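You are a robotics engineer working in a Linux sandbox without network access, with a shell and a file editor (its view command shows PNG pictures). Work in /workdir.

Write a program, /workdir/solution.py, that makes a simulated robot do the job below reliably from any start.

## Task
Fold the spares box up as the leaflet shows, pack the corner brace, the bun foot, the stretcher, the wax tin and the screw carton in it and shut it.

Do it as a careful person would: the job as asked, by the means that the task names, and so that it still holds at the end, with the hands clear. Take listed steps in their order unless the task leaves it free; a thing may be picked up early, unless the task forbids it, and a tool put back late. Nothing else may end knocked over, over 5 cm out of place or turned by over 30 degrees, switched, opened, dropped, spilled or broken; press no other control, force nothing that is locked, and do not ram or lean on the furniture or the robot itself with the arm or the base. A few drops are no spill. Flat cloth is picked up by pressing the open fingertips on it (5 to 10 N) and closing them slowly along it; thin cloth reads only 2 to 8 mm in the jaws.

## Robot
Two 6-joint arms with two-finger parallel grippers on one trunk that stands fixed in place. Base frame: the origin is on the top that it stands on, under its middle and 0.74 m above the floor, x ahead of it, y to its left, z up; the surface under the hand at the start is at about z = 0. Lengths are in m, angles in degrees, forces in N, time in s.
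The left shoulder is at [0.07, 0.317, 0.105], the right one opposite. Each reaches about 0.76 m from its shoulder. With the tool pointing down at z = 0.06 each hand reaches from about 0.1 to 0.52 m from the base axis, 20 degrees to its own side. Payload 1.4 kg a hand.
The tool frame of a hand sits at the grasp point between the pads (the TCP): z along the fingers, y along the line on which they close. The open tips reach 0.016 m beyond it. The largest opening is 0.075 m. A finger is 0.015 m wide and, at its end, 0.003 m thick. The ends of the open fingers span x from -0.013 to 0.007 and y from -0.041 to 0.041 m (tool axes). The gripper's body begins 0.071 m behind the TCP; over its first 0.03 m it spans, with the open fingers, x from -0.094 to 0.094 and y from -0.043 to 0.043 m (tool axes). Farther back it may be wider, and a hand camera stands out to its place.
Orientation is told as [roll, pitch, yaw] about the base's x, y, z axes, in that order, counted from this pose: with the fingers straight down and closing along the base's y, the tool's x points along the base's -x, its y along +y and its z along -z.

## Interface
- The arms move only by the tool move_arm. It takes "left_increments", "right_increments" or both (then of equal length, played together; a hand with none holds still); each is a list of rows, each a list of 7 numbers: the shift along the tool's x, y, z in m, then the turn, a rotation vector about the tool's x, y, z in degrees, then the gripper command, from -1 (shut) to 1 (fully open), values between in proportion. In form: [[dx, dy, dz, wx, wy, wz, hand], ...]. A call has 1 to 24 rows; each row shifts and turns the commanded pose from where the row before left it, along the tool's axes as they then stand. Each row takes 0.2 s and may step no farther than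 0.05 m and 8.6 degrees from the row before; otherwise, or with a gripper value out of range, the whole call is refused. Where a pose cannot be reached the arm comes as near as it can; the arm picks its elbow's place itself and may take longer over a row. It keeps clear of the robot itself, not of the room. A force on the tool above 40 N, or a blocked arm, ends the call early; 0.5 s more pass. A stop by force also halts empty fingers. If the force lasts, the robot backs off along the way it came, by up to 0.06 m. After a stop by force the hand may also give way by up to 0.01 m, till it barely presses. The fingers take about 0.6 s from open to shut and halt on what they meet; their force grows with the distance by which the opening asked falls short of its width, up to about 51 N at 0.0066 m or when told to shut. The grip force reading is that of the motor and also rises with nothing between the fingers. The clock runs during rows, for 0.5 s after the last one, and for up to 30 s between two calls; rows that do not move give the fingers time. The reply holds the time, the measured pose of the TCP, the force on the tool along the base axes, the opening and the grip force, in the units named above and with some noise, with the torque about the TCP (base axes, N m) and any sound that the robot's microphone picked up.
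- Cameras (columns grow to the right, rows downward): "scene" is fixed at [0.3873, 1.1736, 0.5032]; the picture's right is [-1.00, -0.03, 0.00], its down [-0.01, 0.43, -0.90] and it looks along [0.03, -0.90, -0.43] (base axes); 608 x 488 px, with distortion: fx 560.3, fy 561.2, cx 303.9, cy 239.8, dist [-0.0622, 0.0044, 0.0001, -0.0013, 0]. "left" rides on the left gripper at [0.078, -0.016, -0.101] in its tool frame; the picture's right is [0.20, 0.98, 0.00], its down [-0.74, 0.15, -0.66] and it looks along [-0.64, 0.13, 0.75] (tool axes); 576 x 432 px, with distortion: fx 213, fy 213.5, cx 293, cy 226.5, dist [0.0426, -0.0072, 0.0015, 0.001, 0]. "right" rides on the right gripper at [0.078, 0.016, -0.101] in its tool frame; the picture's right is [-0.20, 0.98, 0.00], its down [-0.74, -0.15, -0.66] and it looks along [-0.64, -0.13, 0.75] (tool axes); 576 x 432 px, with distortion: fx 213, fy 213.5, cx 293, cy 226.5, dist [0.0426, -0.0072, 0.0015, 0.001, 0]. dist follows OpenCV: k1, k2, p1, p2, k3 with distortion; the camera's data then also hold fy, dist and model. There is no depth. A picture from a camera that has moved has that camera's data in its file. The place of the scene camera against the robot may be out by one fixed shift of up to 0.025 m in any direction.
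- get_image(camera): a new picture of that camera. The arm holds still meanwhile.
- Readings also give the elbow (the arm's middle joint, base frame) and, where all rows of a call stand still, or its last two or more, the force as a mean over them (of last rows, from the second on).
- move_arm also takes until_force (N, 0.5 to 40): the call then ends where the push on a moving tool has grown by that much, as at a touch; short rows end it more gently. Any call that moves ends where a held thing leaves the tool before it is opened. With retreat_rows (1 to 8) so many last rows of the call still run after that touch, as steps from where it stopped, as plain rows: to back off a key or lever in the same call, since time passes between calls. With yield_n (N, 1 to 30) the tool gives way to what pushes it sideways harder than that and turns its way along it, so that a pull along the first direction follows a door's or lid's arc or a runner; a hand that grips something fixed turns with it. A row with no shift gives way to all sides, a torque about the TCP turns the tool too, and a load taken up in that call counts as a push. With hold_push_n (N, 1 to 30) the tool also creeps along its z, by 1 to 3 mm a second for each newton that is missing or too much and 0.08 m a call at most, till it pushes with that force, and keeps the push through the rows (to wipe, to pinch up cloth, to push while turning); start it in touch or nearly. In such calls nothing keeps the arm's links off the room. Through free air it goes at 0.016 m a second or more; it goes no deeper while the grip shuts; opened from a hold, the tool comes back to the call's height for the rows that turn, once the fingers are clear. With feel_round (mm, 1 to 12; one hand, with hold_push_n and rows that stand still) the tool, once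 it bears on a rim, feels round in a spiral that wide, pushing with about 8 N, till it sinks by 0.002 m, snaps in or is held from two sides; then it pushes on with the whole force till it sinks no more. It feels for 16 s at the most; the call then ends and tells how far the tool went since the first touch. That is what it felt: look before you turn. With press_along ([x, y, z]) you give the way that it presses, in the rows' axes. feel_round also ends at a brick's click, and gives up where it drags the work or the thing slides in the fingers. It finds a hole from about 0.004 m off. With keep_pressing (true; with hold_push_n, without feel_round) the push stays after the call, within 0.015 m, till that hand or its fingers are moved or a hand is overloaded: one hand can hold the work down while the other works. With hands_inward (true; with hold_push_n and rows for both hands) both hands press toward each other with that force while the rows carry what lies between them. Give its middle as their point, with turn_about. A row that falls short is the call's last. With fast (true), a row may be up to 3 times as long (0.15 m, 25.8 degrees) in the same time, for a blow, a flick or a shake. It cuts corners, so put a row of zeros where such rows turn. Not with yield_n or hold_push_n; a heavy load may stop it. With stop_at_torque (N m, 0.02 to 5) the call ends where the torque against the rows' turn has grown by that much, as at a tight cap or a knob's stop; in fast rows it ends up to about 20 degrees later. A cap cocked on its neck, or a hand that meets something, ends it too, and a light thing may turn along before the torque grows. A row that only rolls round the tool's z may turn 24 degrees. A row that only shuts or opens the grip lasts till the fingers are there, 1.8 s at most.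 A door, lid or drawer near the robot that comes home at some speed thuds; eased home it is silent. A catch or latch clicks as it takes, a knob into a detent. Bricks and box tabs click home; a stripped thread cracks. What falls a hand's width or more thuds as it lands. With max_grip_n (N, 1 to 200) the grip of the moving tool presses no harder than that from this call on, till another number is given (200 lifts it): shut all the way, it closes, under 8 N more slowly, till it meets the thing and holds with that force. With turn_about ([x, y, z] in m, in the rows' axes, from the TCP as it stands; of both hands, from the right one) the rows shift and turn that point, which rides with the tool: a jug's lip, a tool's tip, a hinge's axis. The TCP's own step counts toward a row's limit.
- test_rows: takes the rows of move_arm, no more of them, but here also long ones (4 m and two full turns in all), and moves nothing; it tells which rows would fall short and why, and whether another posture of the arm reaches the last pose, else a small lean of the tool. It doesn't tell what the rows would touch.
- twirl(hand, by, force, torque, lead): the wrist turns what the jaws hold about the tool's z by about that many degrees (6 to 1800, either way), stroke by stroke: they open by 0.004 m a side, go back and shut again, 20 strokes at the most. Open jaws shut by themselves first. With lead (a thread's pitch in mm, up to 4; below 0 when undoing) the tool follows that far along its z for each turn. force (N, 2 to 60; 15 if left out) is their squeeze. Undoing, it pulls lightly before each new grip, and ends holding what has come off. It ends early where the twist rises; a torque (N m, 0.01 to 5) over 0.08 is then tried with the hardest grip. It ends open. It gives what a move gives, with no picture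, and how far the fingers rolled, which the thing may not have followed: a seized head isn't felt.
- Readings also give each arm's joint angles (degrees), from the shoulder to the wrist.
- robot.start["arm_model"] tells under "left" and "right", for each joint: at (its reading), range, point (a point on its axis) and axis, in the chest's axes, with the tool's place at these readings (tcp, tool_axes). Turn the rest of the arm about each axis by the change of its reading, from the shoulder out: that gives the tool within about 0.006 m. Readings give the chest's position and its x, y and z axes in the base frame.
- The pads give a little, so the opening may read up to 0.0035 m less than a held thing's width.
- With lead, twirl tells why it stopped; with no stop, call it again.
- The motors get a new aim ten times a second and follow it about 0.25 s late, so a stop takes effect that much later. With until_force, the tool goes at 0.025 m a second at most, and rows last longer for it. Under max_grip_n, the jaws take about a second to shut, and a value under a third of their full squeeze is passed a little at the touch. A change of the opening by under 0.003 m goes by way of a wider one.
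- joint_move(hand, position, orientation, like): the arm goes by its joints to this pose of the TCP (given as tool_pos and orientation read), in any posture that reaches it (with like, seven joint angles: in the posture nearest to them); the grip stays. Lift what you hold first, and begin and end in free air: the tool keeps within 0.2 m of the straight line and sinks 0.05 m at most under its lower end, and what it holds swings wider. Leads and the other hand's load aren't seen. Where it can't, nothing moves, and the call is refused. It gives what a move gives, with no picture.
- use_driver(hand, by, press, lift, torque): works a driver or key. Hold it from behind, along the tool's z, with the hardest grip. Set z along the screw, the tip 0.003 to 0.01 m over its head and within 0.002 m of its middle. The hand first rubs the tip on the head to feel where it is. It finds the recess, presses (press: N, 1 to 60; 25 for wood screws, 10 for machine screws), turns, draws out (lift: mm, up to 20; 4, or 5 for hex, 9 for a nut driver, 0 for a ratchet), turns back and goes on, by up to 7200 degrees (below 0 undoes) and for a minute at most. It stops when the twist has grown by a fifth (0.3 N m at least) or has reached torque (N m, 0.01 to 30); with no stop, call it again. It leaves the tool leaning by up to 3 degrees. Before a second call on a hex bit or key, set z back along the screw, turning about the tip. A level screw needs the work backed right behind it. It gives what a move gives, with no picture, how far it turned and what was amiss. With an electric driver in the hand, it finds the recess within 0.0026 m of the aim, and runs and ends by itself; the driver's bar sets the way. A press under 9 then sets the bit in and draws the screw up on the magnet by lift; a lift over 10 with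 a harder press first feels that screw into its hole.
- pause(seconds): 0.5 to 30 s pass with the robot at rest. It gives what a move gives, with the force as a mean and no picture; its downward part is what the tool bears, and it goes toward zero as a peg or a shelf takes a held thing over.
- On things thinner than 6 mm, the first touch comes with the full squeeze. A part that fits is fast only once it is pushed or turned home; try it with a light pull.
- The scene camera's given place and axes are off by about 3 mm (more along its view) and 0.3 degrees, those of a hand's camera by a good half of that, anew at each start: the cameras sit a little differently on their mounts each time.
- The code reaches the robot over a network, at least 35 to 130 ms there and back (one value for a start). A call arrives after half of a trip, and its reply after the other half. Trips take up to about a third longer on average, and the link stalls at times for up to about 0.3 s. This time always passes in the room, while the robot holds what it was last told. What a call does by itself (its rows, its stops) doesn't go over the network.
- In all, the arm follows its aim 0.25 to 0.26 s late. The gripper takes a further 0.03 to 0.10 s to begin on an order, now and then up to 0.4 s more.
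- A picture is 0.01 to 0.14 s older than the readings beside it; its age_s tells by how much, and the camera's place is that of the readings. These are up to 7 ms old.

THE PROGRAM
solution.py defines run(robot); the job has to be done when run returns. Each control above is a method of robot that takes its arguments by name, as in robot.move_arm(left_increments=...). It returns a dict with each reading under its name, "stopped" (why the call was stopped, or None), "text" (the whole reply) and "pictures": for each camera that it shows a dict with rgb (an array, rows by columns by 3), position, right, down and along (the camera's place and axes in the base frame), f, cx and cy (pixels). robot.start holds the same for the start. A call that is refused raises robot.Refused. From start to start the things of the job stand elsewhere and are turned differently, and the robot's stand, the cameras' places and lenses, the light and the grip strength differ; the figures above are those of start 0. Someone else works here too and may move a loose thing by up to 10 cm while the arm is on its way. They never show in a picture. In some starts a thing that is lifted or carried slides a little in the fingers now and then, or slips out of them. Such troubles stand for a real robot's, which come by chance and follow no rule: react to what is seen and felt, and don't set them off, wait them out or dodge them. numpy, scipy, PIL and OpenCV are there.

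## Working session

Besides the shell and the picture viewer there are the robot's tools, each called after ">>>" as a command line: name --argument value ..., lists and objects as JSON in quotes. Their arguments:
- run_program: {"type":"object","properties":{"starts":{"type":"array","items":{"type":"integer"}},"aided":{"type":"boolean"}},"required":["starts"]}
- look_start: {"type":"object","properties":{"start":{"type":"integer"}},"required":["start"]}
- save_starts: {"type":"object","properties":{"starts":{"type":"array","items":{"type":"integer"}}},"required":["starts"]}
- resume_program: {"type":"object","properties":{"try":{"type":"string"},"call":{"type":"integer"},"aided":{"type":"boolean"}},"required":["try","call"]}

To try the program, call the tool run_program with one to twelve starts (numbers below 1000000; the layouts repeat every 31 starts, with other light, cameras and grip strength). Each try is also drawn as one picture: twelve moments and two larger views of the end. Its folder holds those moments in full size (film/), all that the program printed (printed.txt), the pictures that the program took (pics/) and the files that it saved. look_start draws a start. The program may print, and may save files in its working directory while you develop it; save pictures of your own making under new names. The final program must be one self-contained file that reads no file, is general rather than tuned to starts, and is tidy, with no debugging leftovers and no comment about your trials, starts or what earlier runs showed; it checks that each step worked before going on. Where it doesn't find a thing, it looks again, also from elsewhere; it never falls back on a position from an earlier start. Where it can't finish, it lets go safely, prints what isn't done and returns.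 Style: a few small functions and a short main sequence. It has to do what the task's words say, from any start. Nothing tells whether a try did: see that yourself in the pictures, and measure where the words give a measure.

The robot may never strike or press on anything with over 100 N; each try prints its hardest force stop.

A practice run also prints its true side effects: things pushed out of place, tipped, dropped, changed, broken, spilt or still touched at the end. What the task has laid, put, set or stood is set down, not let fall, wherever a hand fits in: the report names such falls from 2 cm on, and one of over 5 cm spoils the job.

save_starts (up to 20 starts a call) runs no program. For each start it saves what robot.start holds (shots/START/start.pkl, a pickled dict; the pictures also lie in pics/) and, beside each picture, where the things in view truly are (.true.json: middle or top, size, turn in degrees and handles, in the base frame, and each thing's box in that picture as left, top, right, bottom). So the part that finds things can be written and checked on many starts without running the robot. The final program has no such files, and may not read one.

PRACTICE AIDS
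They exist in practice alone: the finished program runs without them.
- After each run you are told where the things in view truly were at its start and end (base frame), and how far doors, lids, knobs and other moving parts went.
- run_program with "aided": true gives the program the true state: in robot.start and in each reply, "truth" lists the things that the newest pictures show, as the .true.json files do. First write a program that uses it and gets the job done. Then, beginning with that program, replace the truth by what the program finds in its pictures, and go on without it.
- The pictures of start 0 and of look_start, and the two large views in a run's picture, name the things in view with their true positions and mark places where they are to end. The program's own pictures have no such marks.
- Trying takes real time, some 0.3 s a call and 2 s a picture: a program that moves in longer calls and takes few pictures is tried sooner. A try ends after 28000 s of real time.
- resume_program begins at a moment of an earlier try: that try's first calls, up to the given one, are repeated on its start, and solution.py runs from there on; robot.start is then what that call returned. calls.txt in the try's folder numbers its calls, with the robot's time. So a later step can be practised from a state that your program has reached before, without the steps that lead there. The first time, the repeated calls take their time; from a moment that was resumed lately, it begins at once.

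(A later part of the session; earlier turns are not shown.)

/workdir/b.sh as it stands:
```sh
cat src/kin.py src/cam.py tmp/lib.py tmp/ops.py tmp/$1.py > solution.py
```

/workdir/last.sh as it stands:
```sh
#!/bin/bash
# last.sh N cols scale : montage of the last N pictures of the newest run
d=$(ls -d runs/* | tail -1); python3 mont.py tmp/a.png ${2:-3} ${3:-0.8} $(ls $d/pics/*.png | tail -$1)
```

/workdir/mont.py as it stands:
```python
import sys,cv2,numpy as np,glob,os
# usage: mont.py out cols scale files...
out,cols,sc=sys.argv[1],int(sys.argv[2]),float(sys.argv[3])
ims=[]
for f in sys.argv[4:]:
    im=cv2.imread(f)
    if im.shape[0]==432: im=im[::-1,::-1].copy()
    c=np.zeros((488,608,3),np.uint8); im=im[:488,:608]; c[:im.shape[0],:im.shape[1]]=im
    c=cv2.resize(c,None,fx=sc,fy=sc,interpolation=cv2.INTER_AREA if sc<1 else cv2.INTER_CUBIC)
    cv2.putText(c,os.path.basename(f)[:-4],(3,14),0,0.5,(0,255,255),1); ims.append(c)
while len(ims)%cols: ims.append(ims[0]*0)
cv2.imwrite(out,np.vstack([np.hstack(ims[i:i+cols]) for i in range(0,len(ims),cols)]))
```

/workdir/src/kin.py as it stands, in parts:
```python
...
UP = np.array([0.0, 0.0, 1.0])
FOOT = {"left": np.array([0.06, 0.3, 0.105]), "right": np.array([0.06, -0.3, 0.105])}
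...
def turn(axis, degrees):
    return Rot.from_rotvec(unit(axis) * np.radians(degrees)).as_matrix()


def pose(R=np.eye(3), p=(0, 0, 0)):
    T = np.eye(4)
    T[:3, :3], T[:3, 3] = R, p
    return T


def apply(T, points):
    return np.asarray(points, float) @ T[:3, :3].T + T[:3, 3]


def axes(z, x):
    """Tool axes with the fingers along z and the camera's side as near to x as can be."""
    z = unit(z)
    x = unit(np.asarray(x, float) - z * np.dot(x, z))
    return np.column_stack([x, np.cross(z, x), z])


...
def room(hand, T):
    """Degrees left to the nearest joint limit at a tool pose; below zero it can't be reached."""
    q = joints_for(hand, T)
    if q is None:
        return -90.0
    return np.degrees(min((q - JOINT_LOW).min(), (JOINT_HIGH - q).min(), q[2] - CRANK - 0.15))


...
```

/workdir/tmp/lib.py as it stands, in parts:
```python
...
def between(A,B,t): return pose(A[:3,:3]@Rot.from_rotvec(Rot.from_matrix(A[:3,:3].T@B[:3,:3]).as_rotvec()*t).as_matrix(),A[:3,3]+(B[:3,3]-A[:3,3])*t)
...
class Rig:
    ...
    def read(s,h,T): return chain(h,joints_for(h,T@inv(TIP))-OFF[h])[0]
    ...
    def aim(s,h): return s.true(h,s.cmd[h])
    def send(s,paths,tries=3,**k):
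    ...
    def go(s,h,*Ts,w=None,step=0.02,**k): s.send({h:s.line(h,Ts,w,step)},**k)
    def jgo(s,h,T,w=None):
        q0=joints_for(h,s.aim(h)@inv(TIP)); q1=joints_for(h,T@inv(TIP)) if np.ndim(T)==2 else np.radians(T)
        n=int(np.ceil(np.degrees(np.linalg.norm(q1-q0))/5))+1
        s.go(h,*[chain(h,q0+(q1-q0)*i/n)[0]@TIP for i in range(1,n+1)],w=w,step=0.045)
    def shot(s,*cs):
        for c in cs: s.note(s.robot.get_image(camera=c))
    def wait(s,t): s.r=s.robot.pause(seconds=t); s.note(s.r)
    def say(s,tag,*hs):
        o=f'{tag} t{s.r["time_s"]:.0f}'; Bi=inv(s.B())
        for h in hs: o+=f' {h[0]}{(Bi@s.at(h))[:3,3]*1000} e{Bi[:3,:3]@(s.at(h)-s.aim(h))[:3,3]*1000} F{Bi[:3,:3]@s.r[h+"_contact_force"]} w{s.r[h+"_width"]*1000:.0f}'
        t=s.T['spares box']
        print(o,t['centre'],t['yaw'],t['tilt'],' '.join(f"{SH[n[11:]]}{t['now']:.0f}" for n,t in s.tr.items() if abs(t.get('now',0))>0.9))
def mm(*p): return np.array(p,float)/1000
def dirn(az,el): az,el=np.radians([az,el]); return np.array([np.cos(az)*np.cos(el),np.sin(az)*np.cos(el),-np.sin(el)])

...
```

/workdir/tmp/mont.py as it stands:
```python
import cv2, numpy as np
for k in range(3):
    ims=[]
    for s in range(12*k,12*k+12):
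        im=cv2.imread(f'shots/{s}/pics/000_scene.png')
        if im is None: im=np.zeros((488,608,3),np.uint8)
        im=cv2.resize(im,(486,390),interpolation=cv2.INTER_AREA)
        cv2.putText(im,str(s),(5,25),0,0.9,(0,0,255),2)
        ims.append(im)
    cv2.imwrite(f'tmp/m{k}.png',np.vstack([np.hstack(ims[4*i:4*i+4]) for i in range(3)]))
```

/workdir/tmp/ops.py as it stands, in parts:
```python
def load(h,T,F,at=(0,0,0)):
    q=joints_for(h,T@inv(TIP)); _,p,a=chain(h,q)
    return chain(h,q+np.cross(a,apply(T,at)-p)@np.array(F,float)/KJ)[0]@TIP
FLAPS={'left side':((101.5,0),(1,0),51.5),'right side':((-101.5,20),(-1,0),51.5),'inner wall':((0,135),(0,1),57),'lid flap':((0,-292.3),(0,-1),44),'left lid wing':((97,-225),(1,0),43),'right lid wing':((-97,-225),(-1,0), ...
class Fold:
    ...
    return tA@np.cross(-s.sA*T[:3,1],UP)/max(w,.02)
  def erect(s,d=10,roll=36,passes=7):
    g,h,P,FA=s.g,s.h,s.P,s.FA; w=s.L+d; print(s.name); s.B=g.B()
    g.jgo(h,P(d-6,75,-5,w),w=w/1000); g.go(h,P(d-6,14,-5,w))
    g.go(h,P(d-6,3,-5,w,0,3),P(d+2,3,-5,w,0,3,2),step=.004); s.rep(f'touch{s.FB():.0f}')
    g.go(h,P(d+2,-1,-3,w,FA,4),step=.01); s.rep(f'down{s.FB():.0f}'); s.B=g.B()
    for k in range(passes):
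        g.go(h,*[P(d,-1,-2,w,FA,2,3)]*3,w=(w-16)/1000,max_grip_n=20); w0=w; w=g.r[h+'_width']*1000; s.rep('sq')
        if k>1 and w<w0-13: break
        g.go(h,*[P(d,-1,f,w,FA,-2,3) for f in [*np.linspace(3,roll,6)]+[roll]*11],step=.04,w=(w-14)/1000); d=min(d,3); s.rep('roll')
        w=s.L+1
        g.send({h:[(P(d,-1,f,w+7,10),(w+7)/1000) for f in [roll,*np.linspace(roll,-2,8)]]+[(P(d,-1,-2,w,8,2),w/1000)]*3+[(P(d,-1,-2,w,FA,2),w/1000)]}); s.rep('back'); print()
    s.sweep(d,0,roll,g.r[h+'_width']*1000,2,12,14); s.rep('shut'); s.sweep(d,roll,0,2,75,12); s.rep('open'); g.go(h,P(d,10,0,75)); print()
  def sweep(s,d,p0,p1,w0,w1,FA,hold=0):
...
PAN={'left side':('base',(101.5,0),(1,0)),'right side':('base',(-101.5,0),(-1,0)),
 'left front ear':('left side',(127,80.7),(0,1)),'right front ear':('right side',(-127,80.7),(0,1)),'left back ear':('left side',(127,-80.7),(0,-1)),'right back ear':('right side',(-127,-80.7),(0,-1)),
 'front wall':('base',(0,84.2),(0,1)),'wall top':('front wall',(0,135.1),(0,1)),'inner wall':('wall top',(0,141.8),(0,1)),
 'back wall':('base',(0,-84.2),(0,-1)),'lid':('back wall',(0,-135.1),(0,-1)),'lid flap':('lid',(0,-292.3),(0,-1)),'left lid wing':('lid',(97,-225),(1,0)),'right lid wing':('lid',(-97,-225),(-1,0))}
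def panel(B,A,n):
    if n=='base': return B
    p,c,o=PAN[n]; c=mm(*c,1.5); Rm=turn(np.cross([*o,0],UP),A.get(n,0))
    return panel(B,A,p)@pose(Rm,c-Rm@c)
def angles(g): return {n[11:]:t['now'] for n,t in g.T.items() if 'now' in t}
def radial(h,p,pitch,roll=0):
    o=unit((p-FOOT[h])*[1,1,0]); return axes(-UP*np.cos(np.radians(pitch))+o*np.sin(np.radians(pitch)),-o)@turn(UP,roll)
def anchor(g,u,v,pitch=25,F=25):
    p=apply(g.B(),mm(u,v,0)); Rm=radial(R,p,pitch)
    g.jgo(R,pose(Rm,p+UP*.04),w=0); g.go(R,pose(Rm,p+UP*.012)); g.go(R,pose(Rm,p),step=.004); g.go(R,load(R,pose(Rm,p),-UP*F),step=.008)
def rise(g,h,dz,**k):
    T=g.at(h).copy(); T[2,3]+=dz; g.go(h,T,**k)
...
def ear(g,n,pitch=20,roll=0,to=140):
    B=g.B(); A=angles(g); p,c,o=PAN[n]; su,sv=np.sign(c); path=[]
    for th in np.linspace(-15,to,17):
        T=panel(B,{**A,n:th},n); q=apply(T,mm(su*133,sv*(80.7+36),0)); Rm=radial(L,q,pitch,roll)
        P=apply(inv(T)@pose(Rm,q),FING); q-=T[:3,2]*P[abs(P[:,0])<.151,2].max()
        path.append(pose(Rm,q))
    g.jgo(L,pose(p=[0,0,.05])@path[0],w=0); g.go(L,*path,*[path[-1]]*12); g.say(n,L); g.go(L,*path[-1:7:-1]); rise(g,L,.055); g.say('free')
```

>>> resume_program --try "018_start0" --call 75 --aided true

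```text
start 0: the program ran to its end; ended at 224 s after 38 calls; force stops 0; side effects: spares lid is still touched; picture: runs/020_start0/film.png
truly, at the start (base frame, m): spares box middle [0.322, 0.347, 0.002], turned 147.0 degrees; corner brace middle [0.435, 0.632, 0.016], turned -178.0 degrees; spares box inside top [0.321, 0.346, 0.003], turned 147.0 degrees; bun foot middle [0.523, 0.565, 0.014], turned -6.0 degrees; stretcher middle [0.657, 0.497, 0.011], turned -155.0 degrees; wax tin middle [0.284, -0.018, 0.011], turned -149.0 degrees; screw carton middle [0.14, -0.204, 0.013], turned -78.0 degrees; spares box right front ear middle [0.275, 0.509, 0.002], turned to -0.0 degrees (shut 90.0, open 0.0); spares box right side middle [0.215, 0.417, 0.002], turned to 0.0 degrees (shut 90.0, open 0.0); spares box right back ear middle [0.156, 0.325, 0.002], turned to 0.0 degrees (shut 90.0, open 0.0); tape measure middle [0.198, -0.071, 0.019], turned -49.0 degrees; spares box front wall middle [0.382, 0.439, 0.002], turned to -0.0 degrees (shut 90.0, open 0.0); spares box wall top middle [0.397, 0.463, 0.002], turned to -0.0 degrees (shut 90.0, open 0.0); spares box inner wall middle [0.413, 0.487, 0.002], turned to -0.0 degrees (shut 90.0, open 0.0); spares box back wall middle [0.262, 0.255, 0.002], turned to -0.0 degrees (shut 90.0, open 0.0); spares box right lid wing middle [0.105, 0.229, 0.002], turned to 0.0 degrees (shut 90.0, open 0.0)
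truly, at the end (base frame, m): spares box middle [0.337, 0.29, 0.002], turned 140.0 degrees; corner brace middle [0.435, 0.632, 0.016], turned -178.0 degrees; spares box inside top [0.336, 0.288, 0.003], turned 140.0 degrees; bun foot middle [0.523, 0.565, 0.014], turned -6.0 degrees; stretcher middle [0.657, 0.497, 0.011], turned -155.0 degrees; wax tin middle [0.286, -0.027, 0.011], turned -144.0 degrees; screw carton middle [0.14, -0.204, 0.013], turned -78.0 degrees; spares box lid flap middle [0.134, 0.05, 0.001], turned to 0.2 degrees (shut 90.0, open 0.0); spares box lid middle [0.198, 0.126, 0.001], turned to -0.0 degrees (shut 90.0, open 0.0); spares box back wall middle [0.266, 0.206, 0.002], turned to 0.1 degrees (shut 90.0, open 0.0); spares box left back ear middle [0.353, 0.132, 0.024], turned to -1.3 degrees (shut 90.0, open 0.0); spares box left lid wing middle [0.285, 0.048, 0.002], turned to 0.2 degrees (shut 90.0, open 0.0); spares box right lid wing middle [0.107, 0.199, 0.002], turned to 0.3 degrees (shut 90.0, open 0.0); tape measure middle [0.198, -0.071, 0.019], turned -49.0 degrees; spares box right back ear middle [0.184, 0.276, 0.026], turned to -1.3 degrees (shut 90.0, open 0.0); spares box left side middle [0.423, 0.216, 0.024], turned to 61.3 degrees (shut 90.0, open 0.0)
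truly, parts that move: spares box right front ear turns from 90 (shut) to 0 (open) degrees: -0 at the start, -1 to 9 on the way, 8.9 at the end; spares box right side turns from 90 (shut) to 0 (open) degrees: 0 at the start, 0 to 111.1 on the way, 77.4 at the end; spares box right back ear turns from 90 (shut) to 0 (open) degrees: 0 at the start, -1.4 to 0 on the way, -1.3 at the end; spares box front wall turns from 90 (shut) to 0 (open) degrees: -0 at the start, -1.5 to 0.3 on the way, -0.1 at the end; spares box wall top turns from 90 (shut) to 0 (open) degrees: -0 at the start, -0 to 0.9 on the way, 0.2 at the end; spares box inner wall turns from 90 (shut) to 0 (open) degrees: -0 at the start, -0 to 0.2 on the way, 0.2 at the end; spares box back wall turns from 90 (shut) to 0 (open) degrees: -0 at the start, -0.1 to 0.3 on the way, 0.1 at the end; spares box right lid wing turns from 90 (shut) to 0 (open) degrees: 0 at the start, 0 to 0.3 on the way, 0.3 at the end
anchor t160 r[   1.3 -167.8   -3.8] e[-33.1  88.7  88.9] F[-1.1 -1.2 25. ] w0 [0.338, 0.294, 0.002] 140.0 0 LS77 LBE-1 RBE-1 LFE-1
left front ear t170 l[83.2 56.9 41.6] e[0.7 0.9 3.5] F[ 0.1 -0.6 -0.2] w0 [0.338, 0.294, 0.002] 140.0 0 LS77 LBE-1 RBE-1
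free t174 [0.338, 0.294, 0.002] 140.0 0 LBE-1 RBE-1 LS77
right front ear t184 l[-83.3  72.8  45.2] e[-5.9 12.3  5.9] F[-0.9  1.9  0.5] w0 [0.338, 0.294, 0.002] 140.0 0 RFE7 RS111 RBE-1 LBE-1 FW-2
free t188 [0.338, 0.294, 0.002] 140.0 0 RFE9 LBE-1 RS78 RBE-1
! ['left hand out of reach, approached as far as the arm can: row 12 (row 12: t']
! ['left hand out of reach, approached as far as the arm can: row 1 (row 1: the']
right back ear t206 l[-120.   -82.5   88.3] e[-37.9 -26.2  50.2] F[-0.1  1.   0.7] w0 [0.337, 0.29, 0.002] 140.0 0 RBE-1 RS77 LBE-1
! ['left hand out of reach, approached as far as the arm can: row 7 (row 7: the']
! ['left hand out of reach, approached as far as the arm can: row 4 (row 4: joi']
free t209 [0.337, 0.29, 0.002] 140.0 0 RBE-1 RS77 LBE-1
left back ear t220 l[ 61.3 -68.8  38.4] e[-17.3  -9.4  -0.6] F[-0.8  0.4  0.4] w0 [0.337, 0.29, 0.002] 140.0 0 LBE-1 LS61 RBE-1 RS77
free t223 [0.337, 0.29, 0.002] 140.0 0 LBE-1 RBE-1 LS61 RS77
```

```bash
cd /workdir && ./last.sh 3; tail -4 $(ls -d runs/* | tail -1)/calls.txt
```

```text
110 223.4 s move_arm
111 223.5 s get_image
112 223.5 s get_image
113 223.6 s get_image
```

View /workdir/tmp/a.png

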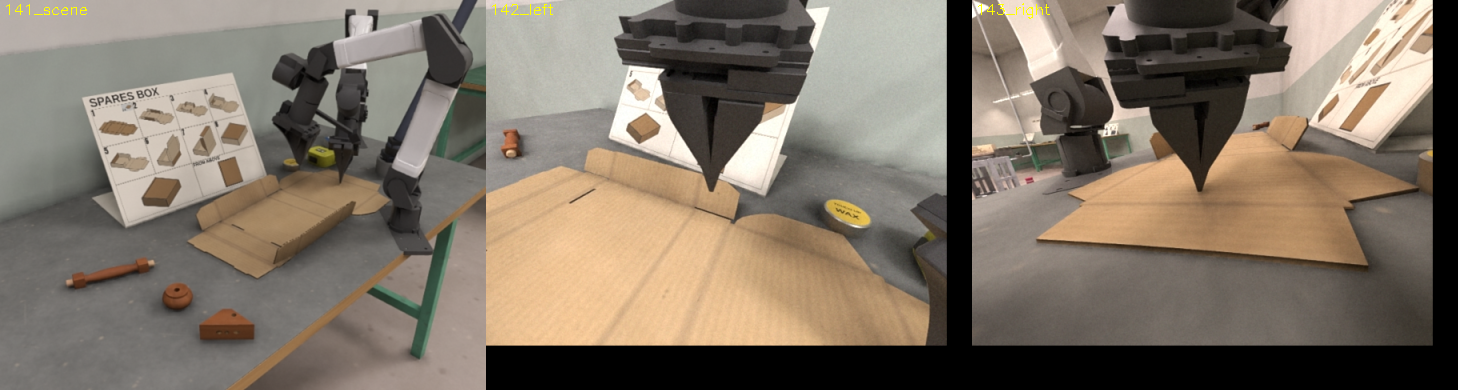

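```bash
cd /workdir && python3 -c "
import pickle,numpy as np
L=pickle.load(open('runs/020_start0/log.pkl','rb'))
for c,r in L:
    for l in r['text'].split('\n'):
        if 'out of reach' in l: print(l[:600], r['left_joint angles'],r['left_tool_pos'])
"
python3 - <<'E'
s=open('tmp/ops.py').read()
s=s[:s.index('FING=')]+'''def ear(g,n,flip=1,start=0,to=135,tilt=0,r=34,z=30):
    B=g.B(); A=angles(g); p,c,o=PAN[n]; su,sv=np.sign(c)
    def G(th,side=88,up=0):
        T=panel(B,{p:side,n:th},n); return pose(p=[0,0,up])@T@pose(axes([-su,0,0],[0,-sv*flip,0])@turn([0,1,0],tilt),mm(su*(100+z),sv*(80.7+r),1.5))
    g.jgo(L,G(start,85,.045),w=.045); g.go(L,G(start,85)); g.go(L,G(start),w=0,max_grip_n=200)
    for a,b in((start,45),(45,90),(90,to)):
        g.go(L,*[G(t) for t in np.linspace(a,b,8)],*[G(b)]*(12*(b==to))); g.say(f'{n} {b} tq{g.r["left_torque"][2]}',L)
    g.go(L,*[G(t) for t in np.linspace(to,88,8)]); g.go(L,G(88),w=.04); g.go(L,G(88,88,.05)); g.say('free')
'''
open('tmp/ops.py','w').write(s)
E
cat > tmp/exp5.py <<'E'
def run(robot):
    g=Rig(robot); g.shot('left','scene')
    anchor(g,0,-265,30); g.shot('scene')
    ear(g,'right front ear'); g.shot('scene')
    ear(g,'left front ear',-1,22,r=42); g.shot('right')
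    ear(g,'left back ear',-1,r=42); g.shot('scene','left','right')
E
sh b.sh exp5
```

```text
left hand out of reach, approached as far as the arm can: row 12 (row 12: the arm would meet the robot's body; short by 0.016 m and 3.0 degrees) [-0.6, -34.3, 0.0, 131.5, 71.9, 90.1, -4.3] [0.1843, 0.3049, 0.1076]
left hand out of reach, approached as far as the arm can: row 1 (row 1: the arm would meet the robot's body; short by 0.017 m and 0.0 degrees) [-0.6, -34.3, 0.0, 131.5, 71.9, 90.1, -4.3] [0.1843, 0.3049, 0.1075]
left hand out of reach, approached as far as the arm can: row 7 (row 7: the arm would meet the robot's body; short by 0.006 m and 1.0 degrees) [17.4, -38.7, 0.0, 132.8, 75.0, 91.9, 3.5] [0.162, 0.2708, 0.1094]
left hand out of reach, approached as far as the arm can: row 4 (row 4: joint 4 at its end (1 is at the shoulder); short by 0.019 m and 0.0 degrees) [17.0, -39.8, 0.0, 121.0, 87.5, 91.8, 1.6] [0.1451, 0.278, 0.1604]
```

>>> resume_program --try "018_start0" --call 75 --aided true

```text
start 0: the program ran to its end; ended at 238 s after 43 calls; force stops 0; side effects: spares lid is still touched; picture: runs/021_start0/film.png
truly, at the start (base frame, m): spares box middle [0.322, 0.347, 0.002], turned 147.0 degrees; corner brace middle [0.435, 0.632, 0.016], turned -178.0 degrees; spares box inside top [0.321, 0.346, 0.003], turned 147.0 degrees; bun foot middle [0.523, 0.565, 0.014], turned -6.0 degrees; stretcher middle [0.657, 0.497, 0.011], turned -155.0 degrees; wax tin middle [0.284, -0.018, 0.011], turned -149.0 degrees; screw carton middle [0.14, -0.204, 0.013], turned -78.0 degrees; spares box right front ear middle [0.275, 0.509, 0.002], turned to -0.0 degrees (shut 90.0, open 0.0); spares box right side middle [0.215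, 0.417, 0.002], turned to 0.0 degrees (shut 90.0, open 0.0); spares box right back ear middle [0.156, 0.325, 0.002], turned to 0.0 degrees (shut 90.0, open 0.0); tape measure middle [0.198, -0.071, 0.019], turned -49.0 degrees; spares box front wall middle [0.382, 0.439, 0.002], turned to -0.0 degrees (shut 90.0, open 0.0); spares box wall top middle [0.397, 0.463, 0.002], turned to -0.0 degrees (shut 90.0, open 0.0); spares box inner wall middle [0.413, 0.487, 0.002], turned to -0.0 degrees (shut 90.0, open 0.0); spares box back wall middle [0.262, 0.255, 0.002], turned to -0.0 degrees (shut 90.0, open 0.0); spares box right lid wing middle [0.105, 0.229, 0.002], turned to 0.0 degrees (shut 90.0, open 0.0)
truly, at the end (base frame, m): spares box middle [0.338, 0.295, 0.002], turned 140.0 degrees; corner brace middle [0.435, 0.632, 0.016], turned -178.0 degrees; spares box inside top [0.337, 0.294, 0.003], turned 140.0 degrees; bun foot middle [0.523, 0.565, 0.014], turned -6.0 degrees; stretcher middle [0.657, 0.497, 0.011], turned -155.0 degrees; wax tin middle [0.286, -0.027, 0.011], turned -144.0 degrees; screw carton middle [0.14, -0.204, 0.013], turned -78.0 degrees; spares box lid flap middle [0.135, 0.055, 0.001], turned to 0.2 degrees (shut 90.0, open 0.0); spares box lid middle [0.2, 0.132, 0.001], turned to -0.0 degrees (shut 90.0, open 0.0); spares box left back ear middle [0.343, 0.177, 0.032], turned to 75.6 degrees (shut 90.0, open 0.0); spares box back wall middle [0.267, 0.211, 0.002], turned to -0.0 degrees (shut 90.0, open 0.0); spares box left side middle [0.42, 0.226, 0.027], turned to 77.4 degrees (shut 90.0, open 0.0); spares box left lid wing middle [0.287, 0.054, 0.002], turned to 0.2 degrees (shut 90.0, open 0.0); spares box right lid wing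 middle [0.109, 0.205, 0.002], turned to 0.3 degrees (shut 90.0, open 0.0); tape measure middle [0.198, -0.071, 0.019], turned -49.0 degrees; spares box right back ear middle [0.186, 0.281, 0.026], turned to -0.9 degrees (shut 90.0, open 0.0)
truly, parts that move: spares box right front ear turns from 90 (shut) to 0 (open) degrees: -0 at the start, -1 to 135 on the way, 76 at the end; spares box right side turns from 90 (shut) to 0 (open) degrees: 0 at the start, 0 to 89 on the way, 77.7 at the end; spares box right back ear turns from 90 (shut) to 0 (open) degrees: 0 at the start, -1 to 0 on the way, -0.9 at the end; spares box front wall turns from 90 (shut) to 0 (open) degrees: -0 at the start, -0 to 0.5 on the way, 0.5 at the end; spares box wall top turns from 90 (shut) to 0 (open) degrees: -0 at the start, -0.1 to -0 on the way, -0.1 at the end; spares box inner wall turns from 90 (shut) to 0 (open) degrees: -0 at the start, -0 to -0 on the way, -0 at the end; spares box back wall turns from 90 (shut) to 0 (open) degrees: -0 at the start, -1.3 to 1.5 on the way, -0 at the end; spares box right lid wing turns from 90 (shut) to 0 (open) degrees: 0 at the start, 0 to 0.3 on the way, 0.3 at the end
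right front ear 45 tq0.07 t170 l[-77.4 107.3  35.8] e[0.3 1.9 5. ] F[-0.7  0.2  1. ] w2 [0.338, 0.295, 0.002] 140.0 0 RFE44 RS88
right front ear 90 tq-0.01 t173 l[-67.4  84.2  35.7] e[0.4 2.8 4.5] F[-0.   1.4  0.9] w2 [0.338, 0.295, 0.002] 140.0 0 RFE90 RS89
right front ear 135 tq-0.02 t180 l[-76.8  60.9  37.3] e[0.9 3.6 6.5] F[-0.3  2.4  2.5] w2 [0.338, 0.295, 0.003] 140.0 1 RFE135 RS89
free t186 [0.338, 0.295, 0.002] 140.0 0 RFE76 RS78
left front ear 45 tq0.01 t194 l[ 73.8 109.4  33.2] e[ 1.  -1.   2.2] F[-2.  -1.4  0.3] w0 [0.338, 0.295, 0.002] 140.0 0 LID1 LS71
left front ear 90 tq-0.04 t198 l[61.  81.1 34.3] e[0.5 0.4 2.9] F[-0.4 -0.2 -1.2] w0 [0.338, 0.295, 0.002] 140.0 0 LID1 LS71
left front ear 135 tq0.02 t204 l[72.7 50.1 33.8] e[-0.1 -0.9  2.8] F[-0.5  0.4  0.3] w0 [0.338, 0.295, 0.002] 140.0 0 LID1 LS71
free t210 [0.338, 0.295, 0.002] 140.0 0 LID1 LS71
left back ear 45 tq0.06 t222 l[  74.1 -110.3   33.2] e[1.3 0.1 2.2] F[-0.6 -0.   0.8] w2 [0.338, 0.295, 0.002] 140.0 0 LBE44 LS88 RBE-1
left back ear 90 tq0.04 t225 l[ 61.4 -79.7  33.7] e[0.9 1.  2.3] F[0.4 0.6 0.4] w2 [0.338, 0.295, 0.003] 140.0 1 LBE89 LS87 RBE-1
left back ear 135 tq0.06 t232 l[ 73.8 -49.6  33.6] e[1.  1.4 2.5] F[ 1.1 -0.4 -0.6] w2 [0.338, 0.295, 0.004] 140.0 1 LBE134 LS88 BW2
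free t238 [0.338, 0.295, 0.002] 140.0 0 LBE76 LS77
```

```bash
cd /workdir && ./last.sh 3; tail -4 $(ls -d runs/* | tail -1)/calls.txt
```

```text
115 237.5 s move_arm
116 237.5 s get_image
117 237.6 s get_image
118 237.7 s get_image
```

View /workdir/tmp/a.png

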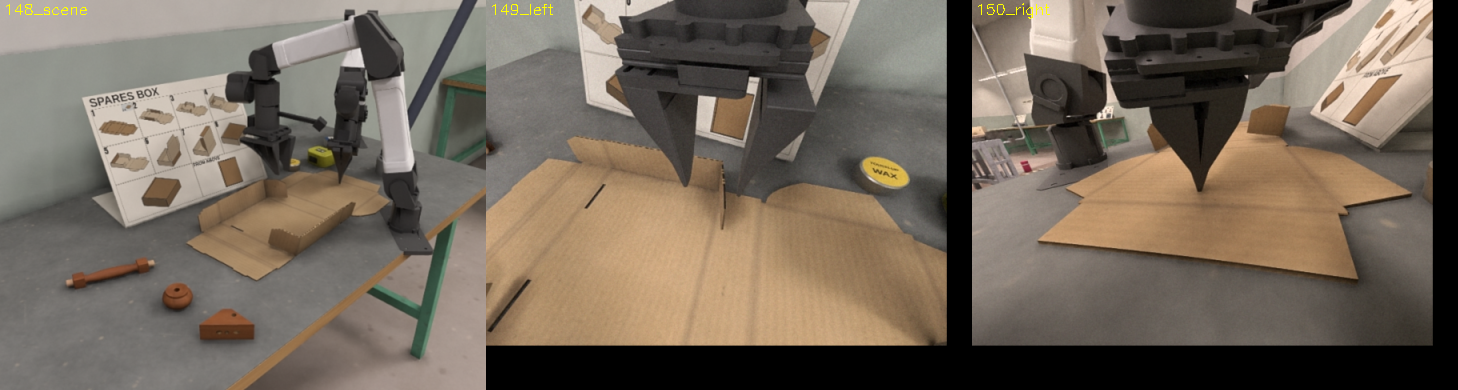

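```bash
cd /workdir && python3 - <<'E'
s=open('tmp/ops.py').read()
s=s[:s.index('def ear(')]+'''def ear(g,n,flip=1,start=0,to=135,tilt=0,r=34,z=28):
    B=g.B(); A=angles(g); p,c,o=PAN[n]; su,sv=np.sign(c)
    def G(th,side=88,up=0):
        T=panel(B,{p:side,n:th},n); Q=panel(B,{p:88,n:max(th,start)},n)
        return pose(Q[:3,:3]@axes([-su,0,0],[0,-sv*flip,0])@turn([0,1,0],tilt),apply(T,mm(su*(100+z),sv*(80.7+r),1.5))+UP*up)
    g.jgo(L,G(0,70,.05),w=.05); g.go(L,G(0,70)); g.go(L,G(start/2),w=0,max_grip_n=200)
    g.go(L,*[G(t) for t in np.linspace(start,to,20)],*[G(to)]*12); g.say(n,L)
    g.go(L,*[G(t) for t in np.linspace(to,88,8)]); g.go(L,G(88),w=.04); g.go(L,G(88,88,.05)); g.say('free')
def front_up(g,tilt=-15):
    B=g.B(); S=axes([0,-1,0],[-1,0,0])@turn([0,1,0],tilt)
    def G(a,ab,r=22): t=ab-a; t1=min(t/2,a/2); return panel(B,{'front wall':a,'wall top':t1,'inner wall':t-t1},'inner wall')@pose(S,mm(0,141.8+r,1.5))
    g.go(L,G(0,90),w=.07); g.go(L,G(0,90),w=0,max_grip_n=200); g.say('grip',L)
    for a0,a1 in((0,30),(30,60),(60,100)):
        g.go(L,*[G(a,90+a/5) for a in np.linspace(a0,a1,7)]); g.say(f'a{a1}',L)
    g.wait(2); g.go(L,*[G(a,90+(a-60)/2) for a in np.linspace(100,60,7)]); g.go(L,G(60,90),w=.06); rise(g,L,.05); g.say('free')
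def front_in(g,tilt=-15):
    B=g.B(); S=axes([0,0,-1],[-1,0,0])@turn([0,1,0],tilt)
    def H(v,z,w): return (B@pose(S,mm(0,v+w/2,z)),w/1000)
    def tip(t,r): return apply(panel(np.eye(4),{'front wall':90,'wall top':t/2,'inner wall':t/2},'inner wall'),mm(0,141.8+r,0))[1:]*1000
    g.go(L,H(150,120,10)[0],w=.01); g.go(L,H(150,75,10)[0])
    g.send({L:[H(v,75+(150-v)/6,10+(150-v)*.9) for v in np.linspace(150,85,12)]}); g.say('up',L)
    for ts in(np.linspace(0,50,7),np.linspace(55,95,7),np.linspace(100,130,7),np.linspace(135,180,9)):
        p=[]
        for t in ts:
            v,z=tip(t,np.interp(t,[0,90,180],[28,42,36])); vb=np.interp(t,[95,115],[105,84])
            T,w=H(v,z,70 if t<=95 else vb-v); p.append((load(L,T,B[:3,:3]@[0,-np.interp(t,[0,60,120],[4,6,0]),-np.interp(t,[0,90,130,180],[0,8,10,4])]),w))
        g.send({L:p}); g.say(f't{t}',L); g.shot('left','scene')
    g.go(L,g.aim(L),w=0); g.say('squeeze',L); g.go(L,g.aim(L),w=.04); rise(g,L,.07); g.say('free')
'''
open('tmp/ops.py','w').write(s.replace("((0,135),(0,1),57)","((-20,141.8),(0,1),50)"))
E
cat > tmp/exp5.py <<'E'
def run(robot):
    g=Rig(robot); g.shot('left','scene'); g.cmd[R]=pickle.load(open('/workdir/runs/021_start0/log.pkl','rb'))[-1][0][R]
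    ear(g,'right back ear',1,15); g.shot('scene')
    ear(g,'left front ear',-1,22,r=42); g.shot('right')
    f=Fold(g,L,'inner wall',-1); g.jgo(L,f.G(0,90)); g.shot('left'); f.erect(roll=32,last=5); g.shot('scene','left','right')
    front_up(g); g.shot('scene','left'); front_in(g); g.shot('scene','left')
E
sed -i 's/def erect(s,d=10,roll=36,passes=7)/def erect(s,d=10,roll=36,passes=7,last=36)/; s/    s.sweep(d,0,roll,g.r/    roll=last; s.sweep(d,0,roll,g.r/' tmp/ops.py
sh b.sh exp5
```

```text
(no output)
```

>>> resume_program --try "021_start0" --call 115 --aided true

```text
start 0: the program ran to its end; ended at 355 s after 72 calls; force stops 1, the hardest at 40 N; side effects: spares lid is still touched; picture: runs/022_start0/film.png
truly, at the start (base frame, m): spares box middle [0.322, 0.347, 0.002], turned 147.0 degrees; corner brace middle [0.435, 0.632, 0.016], turned -178.0 degrees; spares box inside top [0.321, 0.346, 0.003], turned 147.0 degrees; bun foot middle [0.523, 0.565, 0.014], turned -6.0 degrees; stretcher middle [0.657, 0.497, 0.011], turned -155.0 degrees; wax tin middle [0.284, -0.018, 0.011], turned -149.0 degrees; screw carton middle [0.14, -0.204, 0.013], turned -78.0 degrees; spares box right front ear middle [0.275, 0.509, 0.002], turned to -0.0 degrees (shut 90.0, open 0.0); spares box right side middle [0.215, 0.417, 0.002], turned to 0.0 degrees (shut 90.0, open 0.0); spares box right back ear middle [0.156, 0.325, 0.002], turned to 0.0 degrees (shut 90.0, open 0.0); tape measure middle [0.198, -0.071, 0.019], turned -49.0 degrees; spares box front wall middle [0.382, 0.439, 0.002], turned to -0.0 degrees (shut 90.0, open 0.0); spares box wall top middle [0.397, 0.463, 0.002], turned to -0.0 degrees (shut 90.0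, open 0.0); spares box inner wall middle [0.413, 0.487, 0.002], turned to -0.0 degrees (shut 90.0, open 0.0); spares box back wall middle [0.262, 0.255, 0.002], turned to -0.0 degrees (shut 90.0, open 0.0); spares box right lid wing middle [0.105, 0.229, 0.002], turned to 0.0 degrees (shut 90.0, open 0.0)
truly, at the end (base frame, m): spares box middle [0.338, 0.295, 0.002], turned 140.0 degrees; corner brace middle [0.435, 0.632, 0.016], turned -178.0 degrees; spares box inside top [0.337, 0.294, 0.003], turned 140.0 degrees; bun foot middle [0.523, 0.565, 0.014], turned -6.0 degrees; stretcher middle [0.657, 0.497, 0.011], turned -155.0 degrees; wax tin middle [0.286, -0.027, 0.011], turned -144.0 degrees; screw carton middle [0.14, -0.204, 0.013], turned -78.0 degrees; spares box lid flap middle [0.135, 0.055, 0.001], turned to 0.2 degrees (shut 90.0, open 0.0); spares box lid middle [0.2, 0.132, 0.001], turned to -0.0 degrees (shut 90.0, open 0.0); spares box right front ear middle [0.334, 0.414, 0.033], turned to 75.8 degrees (shut 90.0, open 0.0); spares box front wall middle [0.409, 0.379, 0.002], turned to -0.1 degrees (shut 90.0, open 0.0); spares box wall top middle [0.428, 0.401, 0.002], turned to -0.2 degrees (shut 90.0, open 0.0); spares box left lid wing middle [0.287, 0.054, 0.002], turned to 0.2 degrees (shut 90.0, open 0.0); spares box inner wall middle [0.446, 0.423, 0.002], turned to 0.3 degrees (shut 90.0, open 0.0); spares box right side middle [0.256, 0.365, 0.027], turned to 77.6 degrees (shut 90.0, open 0.0); spares box right lid wing middle [0.109, 0.205, 0.002], turned to 0.3 degrees (shut 90.0, open 0.0)
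truly, parts that move: spares box right front ear turns from 90 (shut) to 0 (open) degrees: -0 at the start, -1 to 135 on the way, 75.8 at the end; spares box right side turns from 90 (shut) to 0 (open) degrees: 0 at the start, 0 to 89 on the way, 77.6 at the end; spares box right back ear turns from 90 (shut) to 0 (open) degrees: 0 at the start, -1 to 0 on the way, -0.9 at the end; spares box front wall turns from 90 (shut) to 0 (open) degrees: -0 at the start, -0.2 to 0.5 on the way, -0.1 at the end; spares box wall top turns from 90 (shut) to 0 (open) degrees: -0 at the start, -0.3 to 0.7 on the way, -0.2 at the end; spares box inner wall turns from 90 (shut) to 0 (open) degrees: -0 at the start, -0.4 to 0.4 on the way, 0.3 at the end; spares box back wall turns from 90 (shut) to 0 (open) degrees: -0 at the start, -1.3 to 1.5 on the way, 0 at the end; spares box right lid wing turns from 90 (shut) to 0 (open) degrees: 0 at the start, 0 to 0.3 on the way, 0.3 at the end
! ['left hand out of reach, approached as far as the arm can: row 2 (row 2: the']
right back ear t256 l[-77.6 -56.9  52.6] e[ 0.8 -0.3 23.8] F[ 0.8 -0.9 -0.1] w0 [0.338, 0.295, 0.002] 140.0 0 RS78 RFE76
free t262 [0.338, 0.295, 0.002] 140.0 0 RS78 LBE76
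! ['left hand out of reach, approached as far as the arm can: row 23 (row 23: j']
left front ear t277 l[67.  31.5 59.1] e[ -5.7 -19.5  30. ] F[-0.  -0.1  0. ] w0 [0.338, 0.295, 0.002] 140.0 0 LS77 LBE76
free t283 [0.338, 0.295, 0.002] 140.0 0 LS77 RFE76
inner wall
|touch0 d56 z26 p-9 w60 g0 F2  |down18 d48 z3 p-5 w60 g0 F17  |sq d35 z1 p-3 w44 g0 F12  |roll d54 z-2 p25 w30 g0 F10  ! ['stopped in row 14 (left hand): the force on the tool passed its limit at 40']
|back d30 z3 p-7 w50 g0 F26  
|sq d16 z0 p-6 w34 g0 F23  |roll d10 z-3 p29 w20 g0 F21  |back d1 z-2 p-2 w50 g0 F22  
|sq d-8 z-3 p-1 w37 g4 F21  |shut d-10 z-2 p7 w2 g0 F11  |open d-8 z-2 p3 w75 g0 F12  
grip t324 l[  0.3 141.4  21.4] e[ 0.3 -0.4 -2.1] F[ 0.4  0.2 -0.4] w0 [0.338, 0.295, 0.002] 140.0 0 RFE76
a30 t326 l[  0.4 130.9  51.6] e[ 0.4  0.2 -2. ] F[-0.5  1.1 -0.7] w0 [0.338, 0.295, 0.002] 140.0 0 RFE76
a60 t328 l[ -0.3 106.9  71.5] e[-0.3  0.8 -2.2] F[0.9 1.7 0.5] w0 [0.338, 0.295, 0.002] 140.0 0 RFE76
a100 t330 l[-0.9 67.  77. ] e[-0.9  0.9 -1.7] F[2.1 0.6 0.3] w0 [0.338, 0.295, 0.002] 140.0 0 RFE76 RS78
free t337 [0.338, 0.295, 0.002] 140.0 0 RFE76
up t343 l[  0.1 121.1  83.6] e[ 0.1  1.9 -2.3] F[0.6 1.4 0.3] w69 [0.338, 0.295, 0.002] 140.0 0 RFE76
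t50.0 t345 l[-14.1  47.6  69.7] e[-1.   1.9 -1.5] F[0.9 1.1 0.8] w70 [0.338, 0.295, 0.002] 140.0 0 RFE76 RS78
t95.0 t347 l[-13.5  45.7  37. ] e[0.3 0.8 0.1] F[-0.3 -0.4  0.1] w70 [0.338, 0.295, 0.002] 140.0 0 RFE76 RS78 LS77
t130.0 t349 l[-12.6  52.4  11.4] e[ 0.2  0.4 -0.6] F[-0.7 -0.1  0.3] w37 [0.338, 0.295, 0.002] 140.0 0 RFE76 RS78 LS77
t180.0 t352 l[-5.9 72.9  6.8] e[-0.8 -1.5 -1.5] F[-0.1 -0.7 -0.4] w8 [0.338, 0.295, 0.002] 140.0 0 RFE76 RS78
squeeze t353 l[-5.9 73.6  7.1] e[-0.9 -0.8 -1.2] F[-0.4 -0.  -0.4] w0 [0.338, 0.295, 0.002] 140.0 0 RFE76 RS78
free t355 [0.338, 0.295, 0.002] 140.0 0 RFE76 RS78
```

```bash
cd /workdir && ./last.sh 12 4 0.7; tail -4 $(ls -d runs/* | tail -1)/calls.txt
```

```text
184 353.9 s move_arm
185 355.3 s move_arm
186 355.4 s get_image
187 355.4 s get_image
```

View /workdir/tmp/a.png

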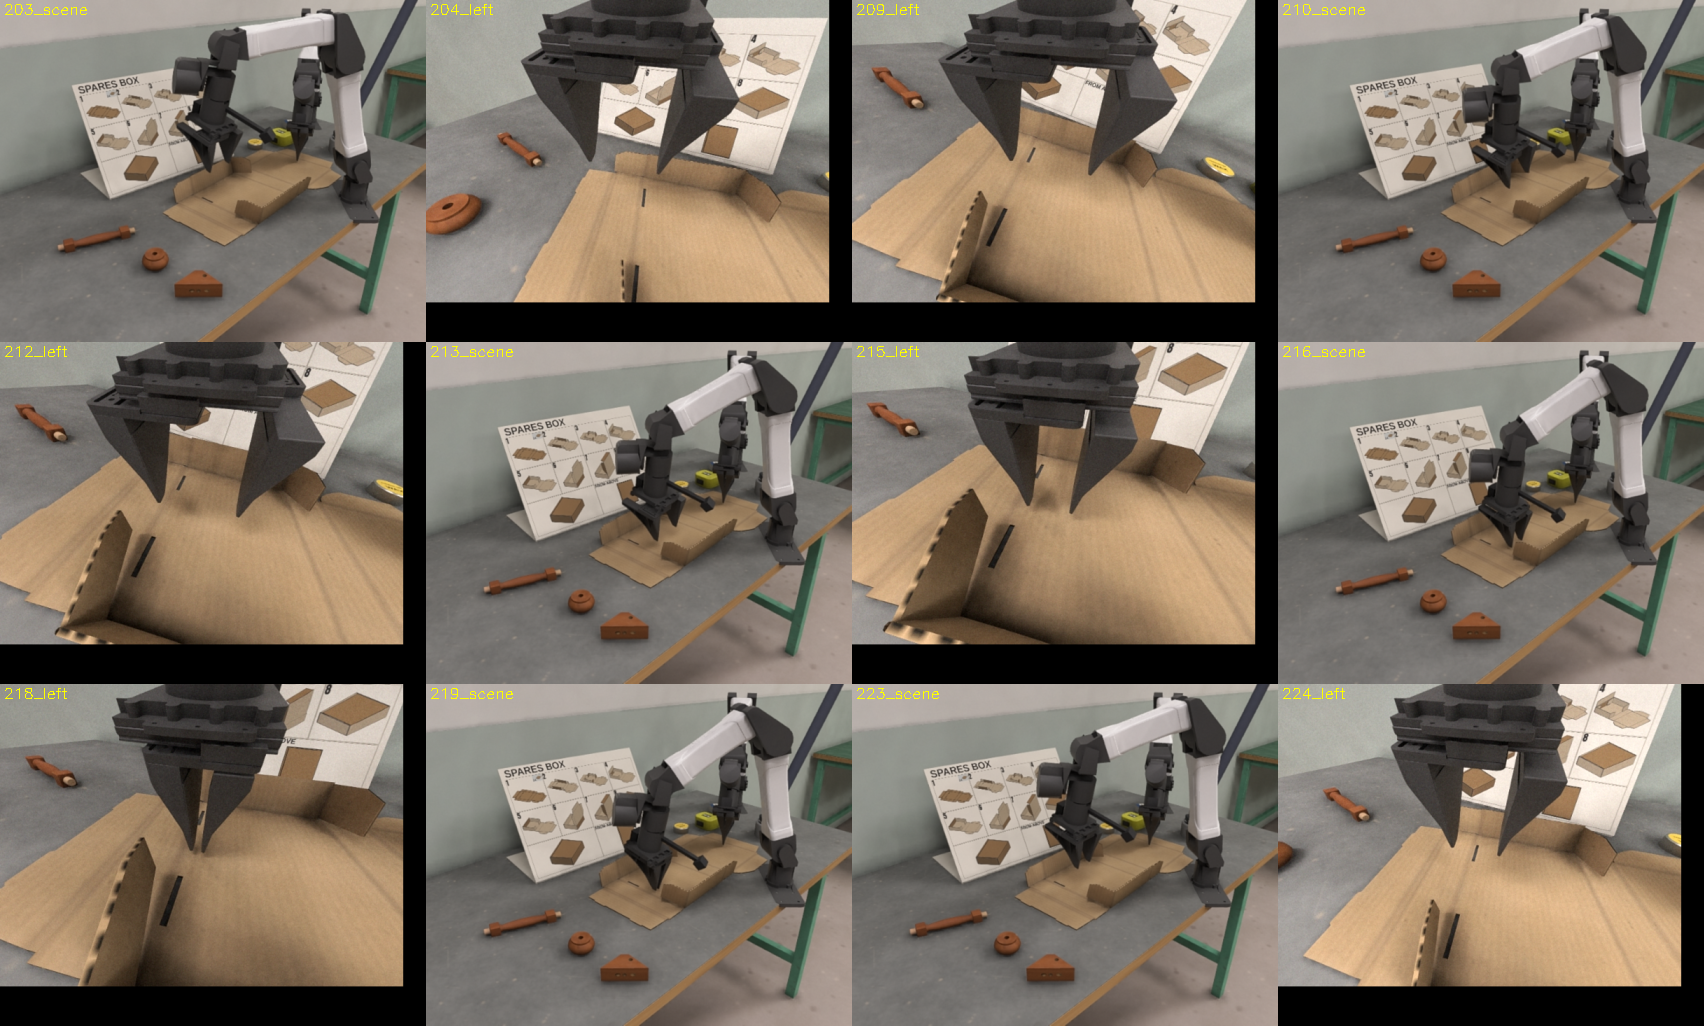

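```bash
cd /workdir && python3 -c "
import pickle,numpy as np
L=pickle.load(open('runs/022_start0/log.pkl','rb'))
for c,r in L:
    for l in r['text'].split('\n'):
        if 'out of reach' in l: print(l[50:600], r['left_joint angles'],r['left_tool_pos'])
print(L[3][1]['text'])
"
cat > tmp/exp6.py <<'E'
def run(robot):
    g=Rig(robot); g.jgo(R,[-20,-15,85,70,0,0]); rng=np.random.default_rng(0); out=[]
    for az,n in((20,220),(-55,160)):
        g.jgo(L,[az,0,100,70,0,0]); k=0
        while k<n:
            if az>0: p=FOOT[L]*[1,1,0]+dirn(az+rng.uniform(-50,50),0)*rng.uniform(.04,.19)+UP*rng.uniform(0.015,.16)
            else: p=dirn(rng.uniform(0,90),0)*rng.uniform(.03,.16)+UP*rng.uniform(0.015,.16)
            T=pose(turn(dirn(rng.uniform(0,360),0),rng.uniform(0,40))@radial(L,p,5,rng.uniform(-110,110)),p)
            if min(room(L,between(g.cmd[L],T,t)) for t in np.linspace(0,1,12))<4: continue
            d=inv(g.cmd[L])@T; r=robot.test_rows(left_increments=[[*map(float,d[:3,3]),*map(float,Rot.from_matrix(d[:3,:3]).as_rotvec(degrees=True)),1.]])
            out.append((g.cmd[L],T,r['text'])); k+=1
    pickle.dump(out,open('out.pkl','wb')); print(r.keys()); print([o[2] for o in out[:4]])
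E
sh b.sh exp6
```

```text
rm can: row 2 (row 2: the arm would meet the robot's body; short by 0.006 m and 0.0 degrees) [31.1, -38.3, 0.0, 142.5, 74.3, 91.0, -82.2] [0.1774, 0.2835, 0.0709]
rm can: row 23 (row 23: joint 4 at its end (1 is at the shoulder); short by 0.012 m and 3.0 degrees) [5.0, 33.8, 0.0, 60.1, 87.6, 92.1, -95.8] [0.4763, 0.3134, 0.1293]
time_s: 250.0
left_tool_pos: [0.2276, 0.2787, 0.0729]
left_orientation: [0.6, -0.9, -41.0]
left_contact_force: [0.1, -0.8, -1.0]
left_torque: [0.04, -0.03, 0.01]
left_width: 0.0
left_finger_force: 38.4
left_joint angles: [14.2, -14.3, 0.0, 128.9, 64.4, 90.2, -26.8]
left_elbow: [0.016, 0.3109, 0.361]
right_tool_pos: [0.1686, 0.0774, 0.0162]
right_orientation: [-3.8, -28.8, 79.3]
right_contact_force: [0.1, -1.1, 25.9]
right_torque: [0.12, 0.04, 0.03]
right_width: 0.0
right_finger_force: 39.5
right_joint angles: [75.1, 15.1, 0.0, 115.1, 20.8, 91.8, -3.7]
right_elbow: [0.0829, -0.2139, 0.3599]
left joints allow a turn about the tool's z of: [90.0, -160.0]
chest position: [0.0001, -0.0001, 0.1052]
chest axes: [[1.0, 0.0, 0.0001], [0.0, 1.0, 0.0001], [-0.0001, -0.0001, 1.0]]
```

>>> run_program --starts '[0]' --aided true

```text
start 0: the program ran to its end; ended at 30 s after 385 calls; force stops 1, the hardest at 40 N; side effects: none; picture: runs/023_start0/film.png
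truly, at the start (base frame, m): spares box middle [0.322, 0.347, 0.002], turned 147.0 degrees; corner brace middle [0.435, 0.632, 0.016], turned -178.0 degrees; spares box inside top [0.321, 0.346, 0.003], turned 147.0 degrees; bun foot middle [0.523, 0.565, 0.014], turned -6.0 degrees; stretcher middle [0.657, 0.497, 0.011], turned -155.0 degrees; wax tin middle [0.284, -0.018, 0.011], turned -149.0 degrees; screw carton middle [0.14, -0.204, 0.013], turned -78.0 degrees; spares box right front ear middle [0.275, 0.509, 0.002], turned to -0.0 degrees (shut 90.0, open 0.0); spares box right side middle [0.215, 0.417, 0.002], turned to 0.0 degrees (shut 90.0, open 0.0); spares box right back ear middle [0.156, 0.325, 0.002], turned to 0.0 degrees (shut 90.0, open 0.0); tape measure middle [0.198, -0.071, 0.019], turned -49.0 degrees; spares box front wall middle [0.382, 0.439, 0.002], turned to -0.0 degrees (shut 90.0, open 0.0); spares box wall top middle [0.397, 0.463, 0.002], turned to -0.0 degrees (shut 90.0, open 0.0); spares box inner wall middle [0.413, 0.487, 0.002], turned to -0.0 degrees (shut 90.0, open 0.0); spares box back wall middle [0.262, 0.255, 0.002], turned to -0.0 degrees (shut 90.0, open 0.0); spares box right lid wing middle [0.105, 0.229, 0.002], turned to 0.0 degrees (shut 90.0, open 0.0)
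truly, at the end (base frame, m): spares box middle [0.322, 0.347, 0.002], turned 147.0 degrees; corner brace middle [0.435, 0.632, 0.016], turned -178.0 degrees; spares box inside top [0.321, 0.346, 0.003], turned 147.0 degrees; bun foot middle [0.523, 0.565, 0.014], turned -6.0 degrees; stretcher middle [0.657, 0.497, 0.011], turned -155.0 degrees; wax tin middle [0.284, -0.018, 0.011], turned -149.0 degrees; screw carton middle [0.14, -0.204, 0.013], turned -78.0 degrees; spares box lid flap middle [0.15, 0.084, 0.002], turned to 0.0 degrees (shut 90.0, open 0.0); spares box lid middle [0.205, 0.168, 0.002], turned to 0.0 degrees (shut 90.0, open 0.0); spares box left lid wing middle [0.3, 0.101, 0.002], turned to 0.0 degrees (shut 90.0, open 0.0); tape measure middle [0.198, -0.071, 0.019], turned -49.0 degrees; spares box back wall middle [0.262, 0.255, 0.002], turned to -0.0 degrees (shut 90.0, open 0.0); spares box right lid wing middle [0.105, 0.229, 0.002], turned to 0.0 degrees (shut 90.0, open 0.0); spares box left back ear middle [0.368, 0.186, 0.002], turned to 0.0 degrees (shut 90.0, open 0.0); spares box right back ear middle [0.156, 0.325, 0.002], turned to 0.0 degrees (shut 90.0, open 0.0); spares box left side middle [0.428, 0.278, 0.002], turned to 0.0 degrees (shut 90.0, open 0.0)
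truly, parts that move: spares box right front ear turns from 90 (shut) to 0 (open) degrees: -0 at the start, -0 to -0 on the way, -0 at the end; spares box right side turns from 90 (shut) to 0 (open) degrees: 0 at the start, 0 to 0 on the way, 0 at the end; spares box right back ear turns from 90 (shut) to 0 (open) degrees: 0 at the start, 0 to 0 on the way, 0 at the end; spares box front wall turns from 90 (shut) to 0 (open) degrees: -0 at the start, -0 to -0 on the way, -0 at the end; spares box wall top turns from 90 (shut) to 0 (open) degrees: -0 at the start, -0 to -0 on the way, -0 at the end; spares box inner wall turns from 90 (shut) to 0 (open) degrees: -0 at the start, -0 to -0 on the way, -0 at the end; spares box back wall turns from 90 (shut) to 0 (open) degrees: -0 at the start, -0 to -0 on the way, -0 at the end; spares box right lid wing turns from 90 (shut) to 0 (open) degrees: 0 at the start, 0 to 0 on the way, 0 at the end
! ['the right forearm leant on something, up to 14 N', 'stopped in row 10 (right hand): the arm was blocked (forearm on something o']
! ['the right forearm leant on something, up to 17 N', 'stopped in row 5 (right hand): the force on the tool passed its limit at 40']
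! ['right hand out of reach, approached as far as the arm can: row 1 (row 1: jo']
dict_keys(['stopped', 'text', 'left hand would fall short', 'truth', 'pictures'])
["left hand would fall short: row 1 (row 1: the arm would meet the robot's body; short by 0.073 m and 28.0 degrees; no clear posture reaches the last pose from here)", "left hand would fall short: row 1 (row 1: the arm would meet the robot's body; short by 0.047 m and 14.0 degrees; no clear posture reaches the last pose from here; it does with the tool turned by [-24.0, 15.0, 11.0] degrees about the base axes)", "left hand would fall short: row 1 (row 1: the arm would meet the robot's body; short by 0.03 m and 9.0 degrees; no clear posture reaches the last pose from here)", "left hand would fall short: row 1 (row 1: the arm would meet the robot's body; short by 0.063 m and 7.0 degrees; no clear posture reaches the last pose from here; it does with the tool turned by [-29.0, -1.0, -5.0] degrees about the base axes)"]
```

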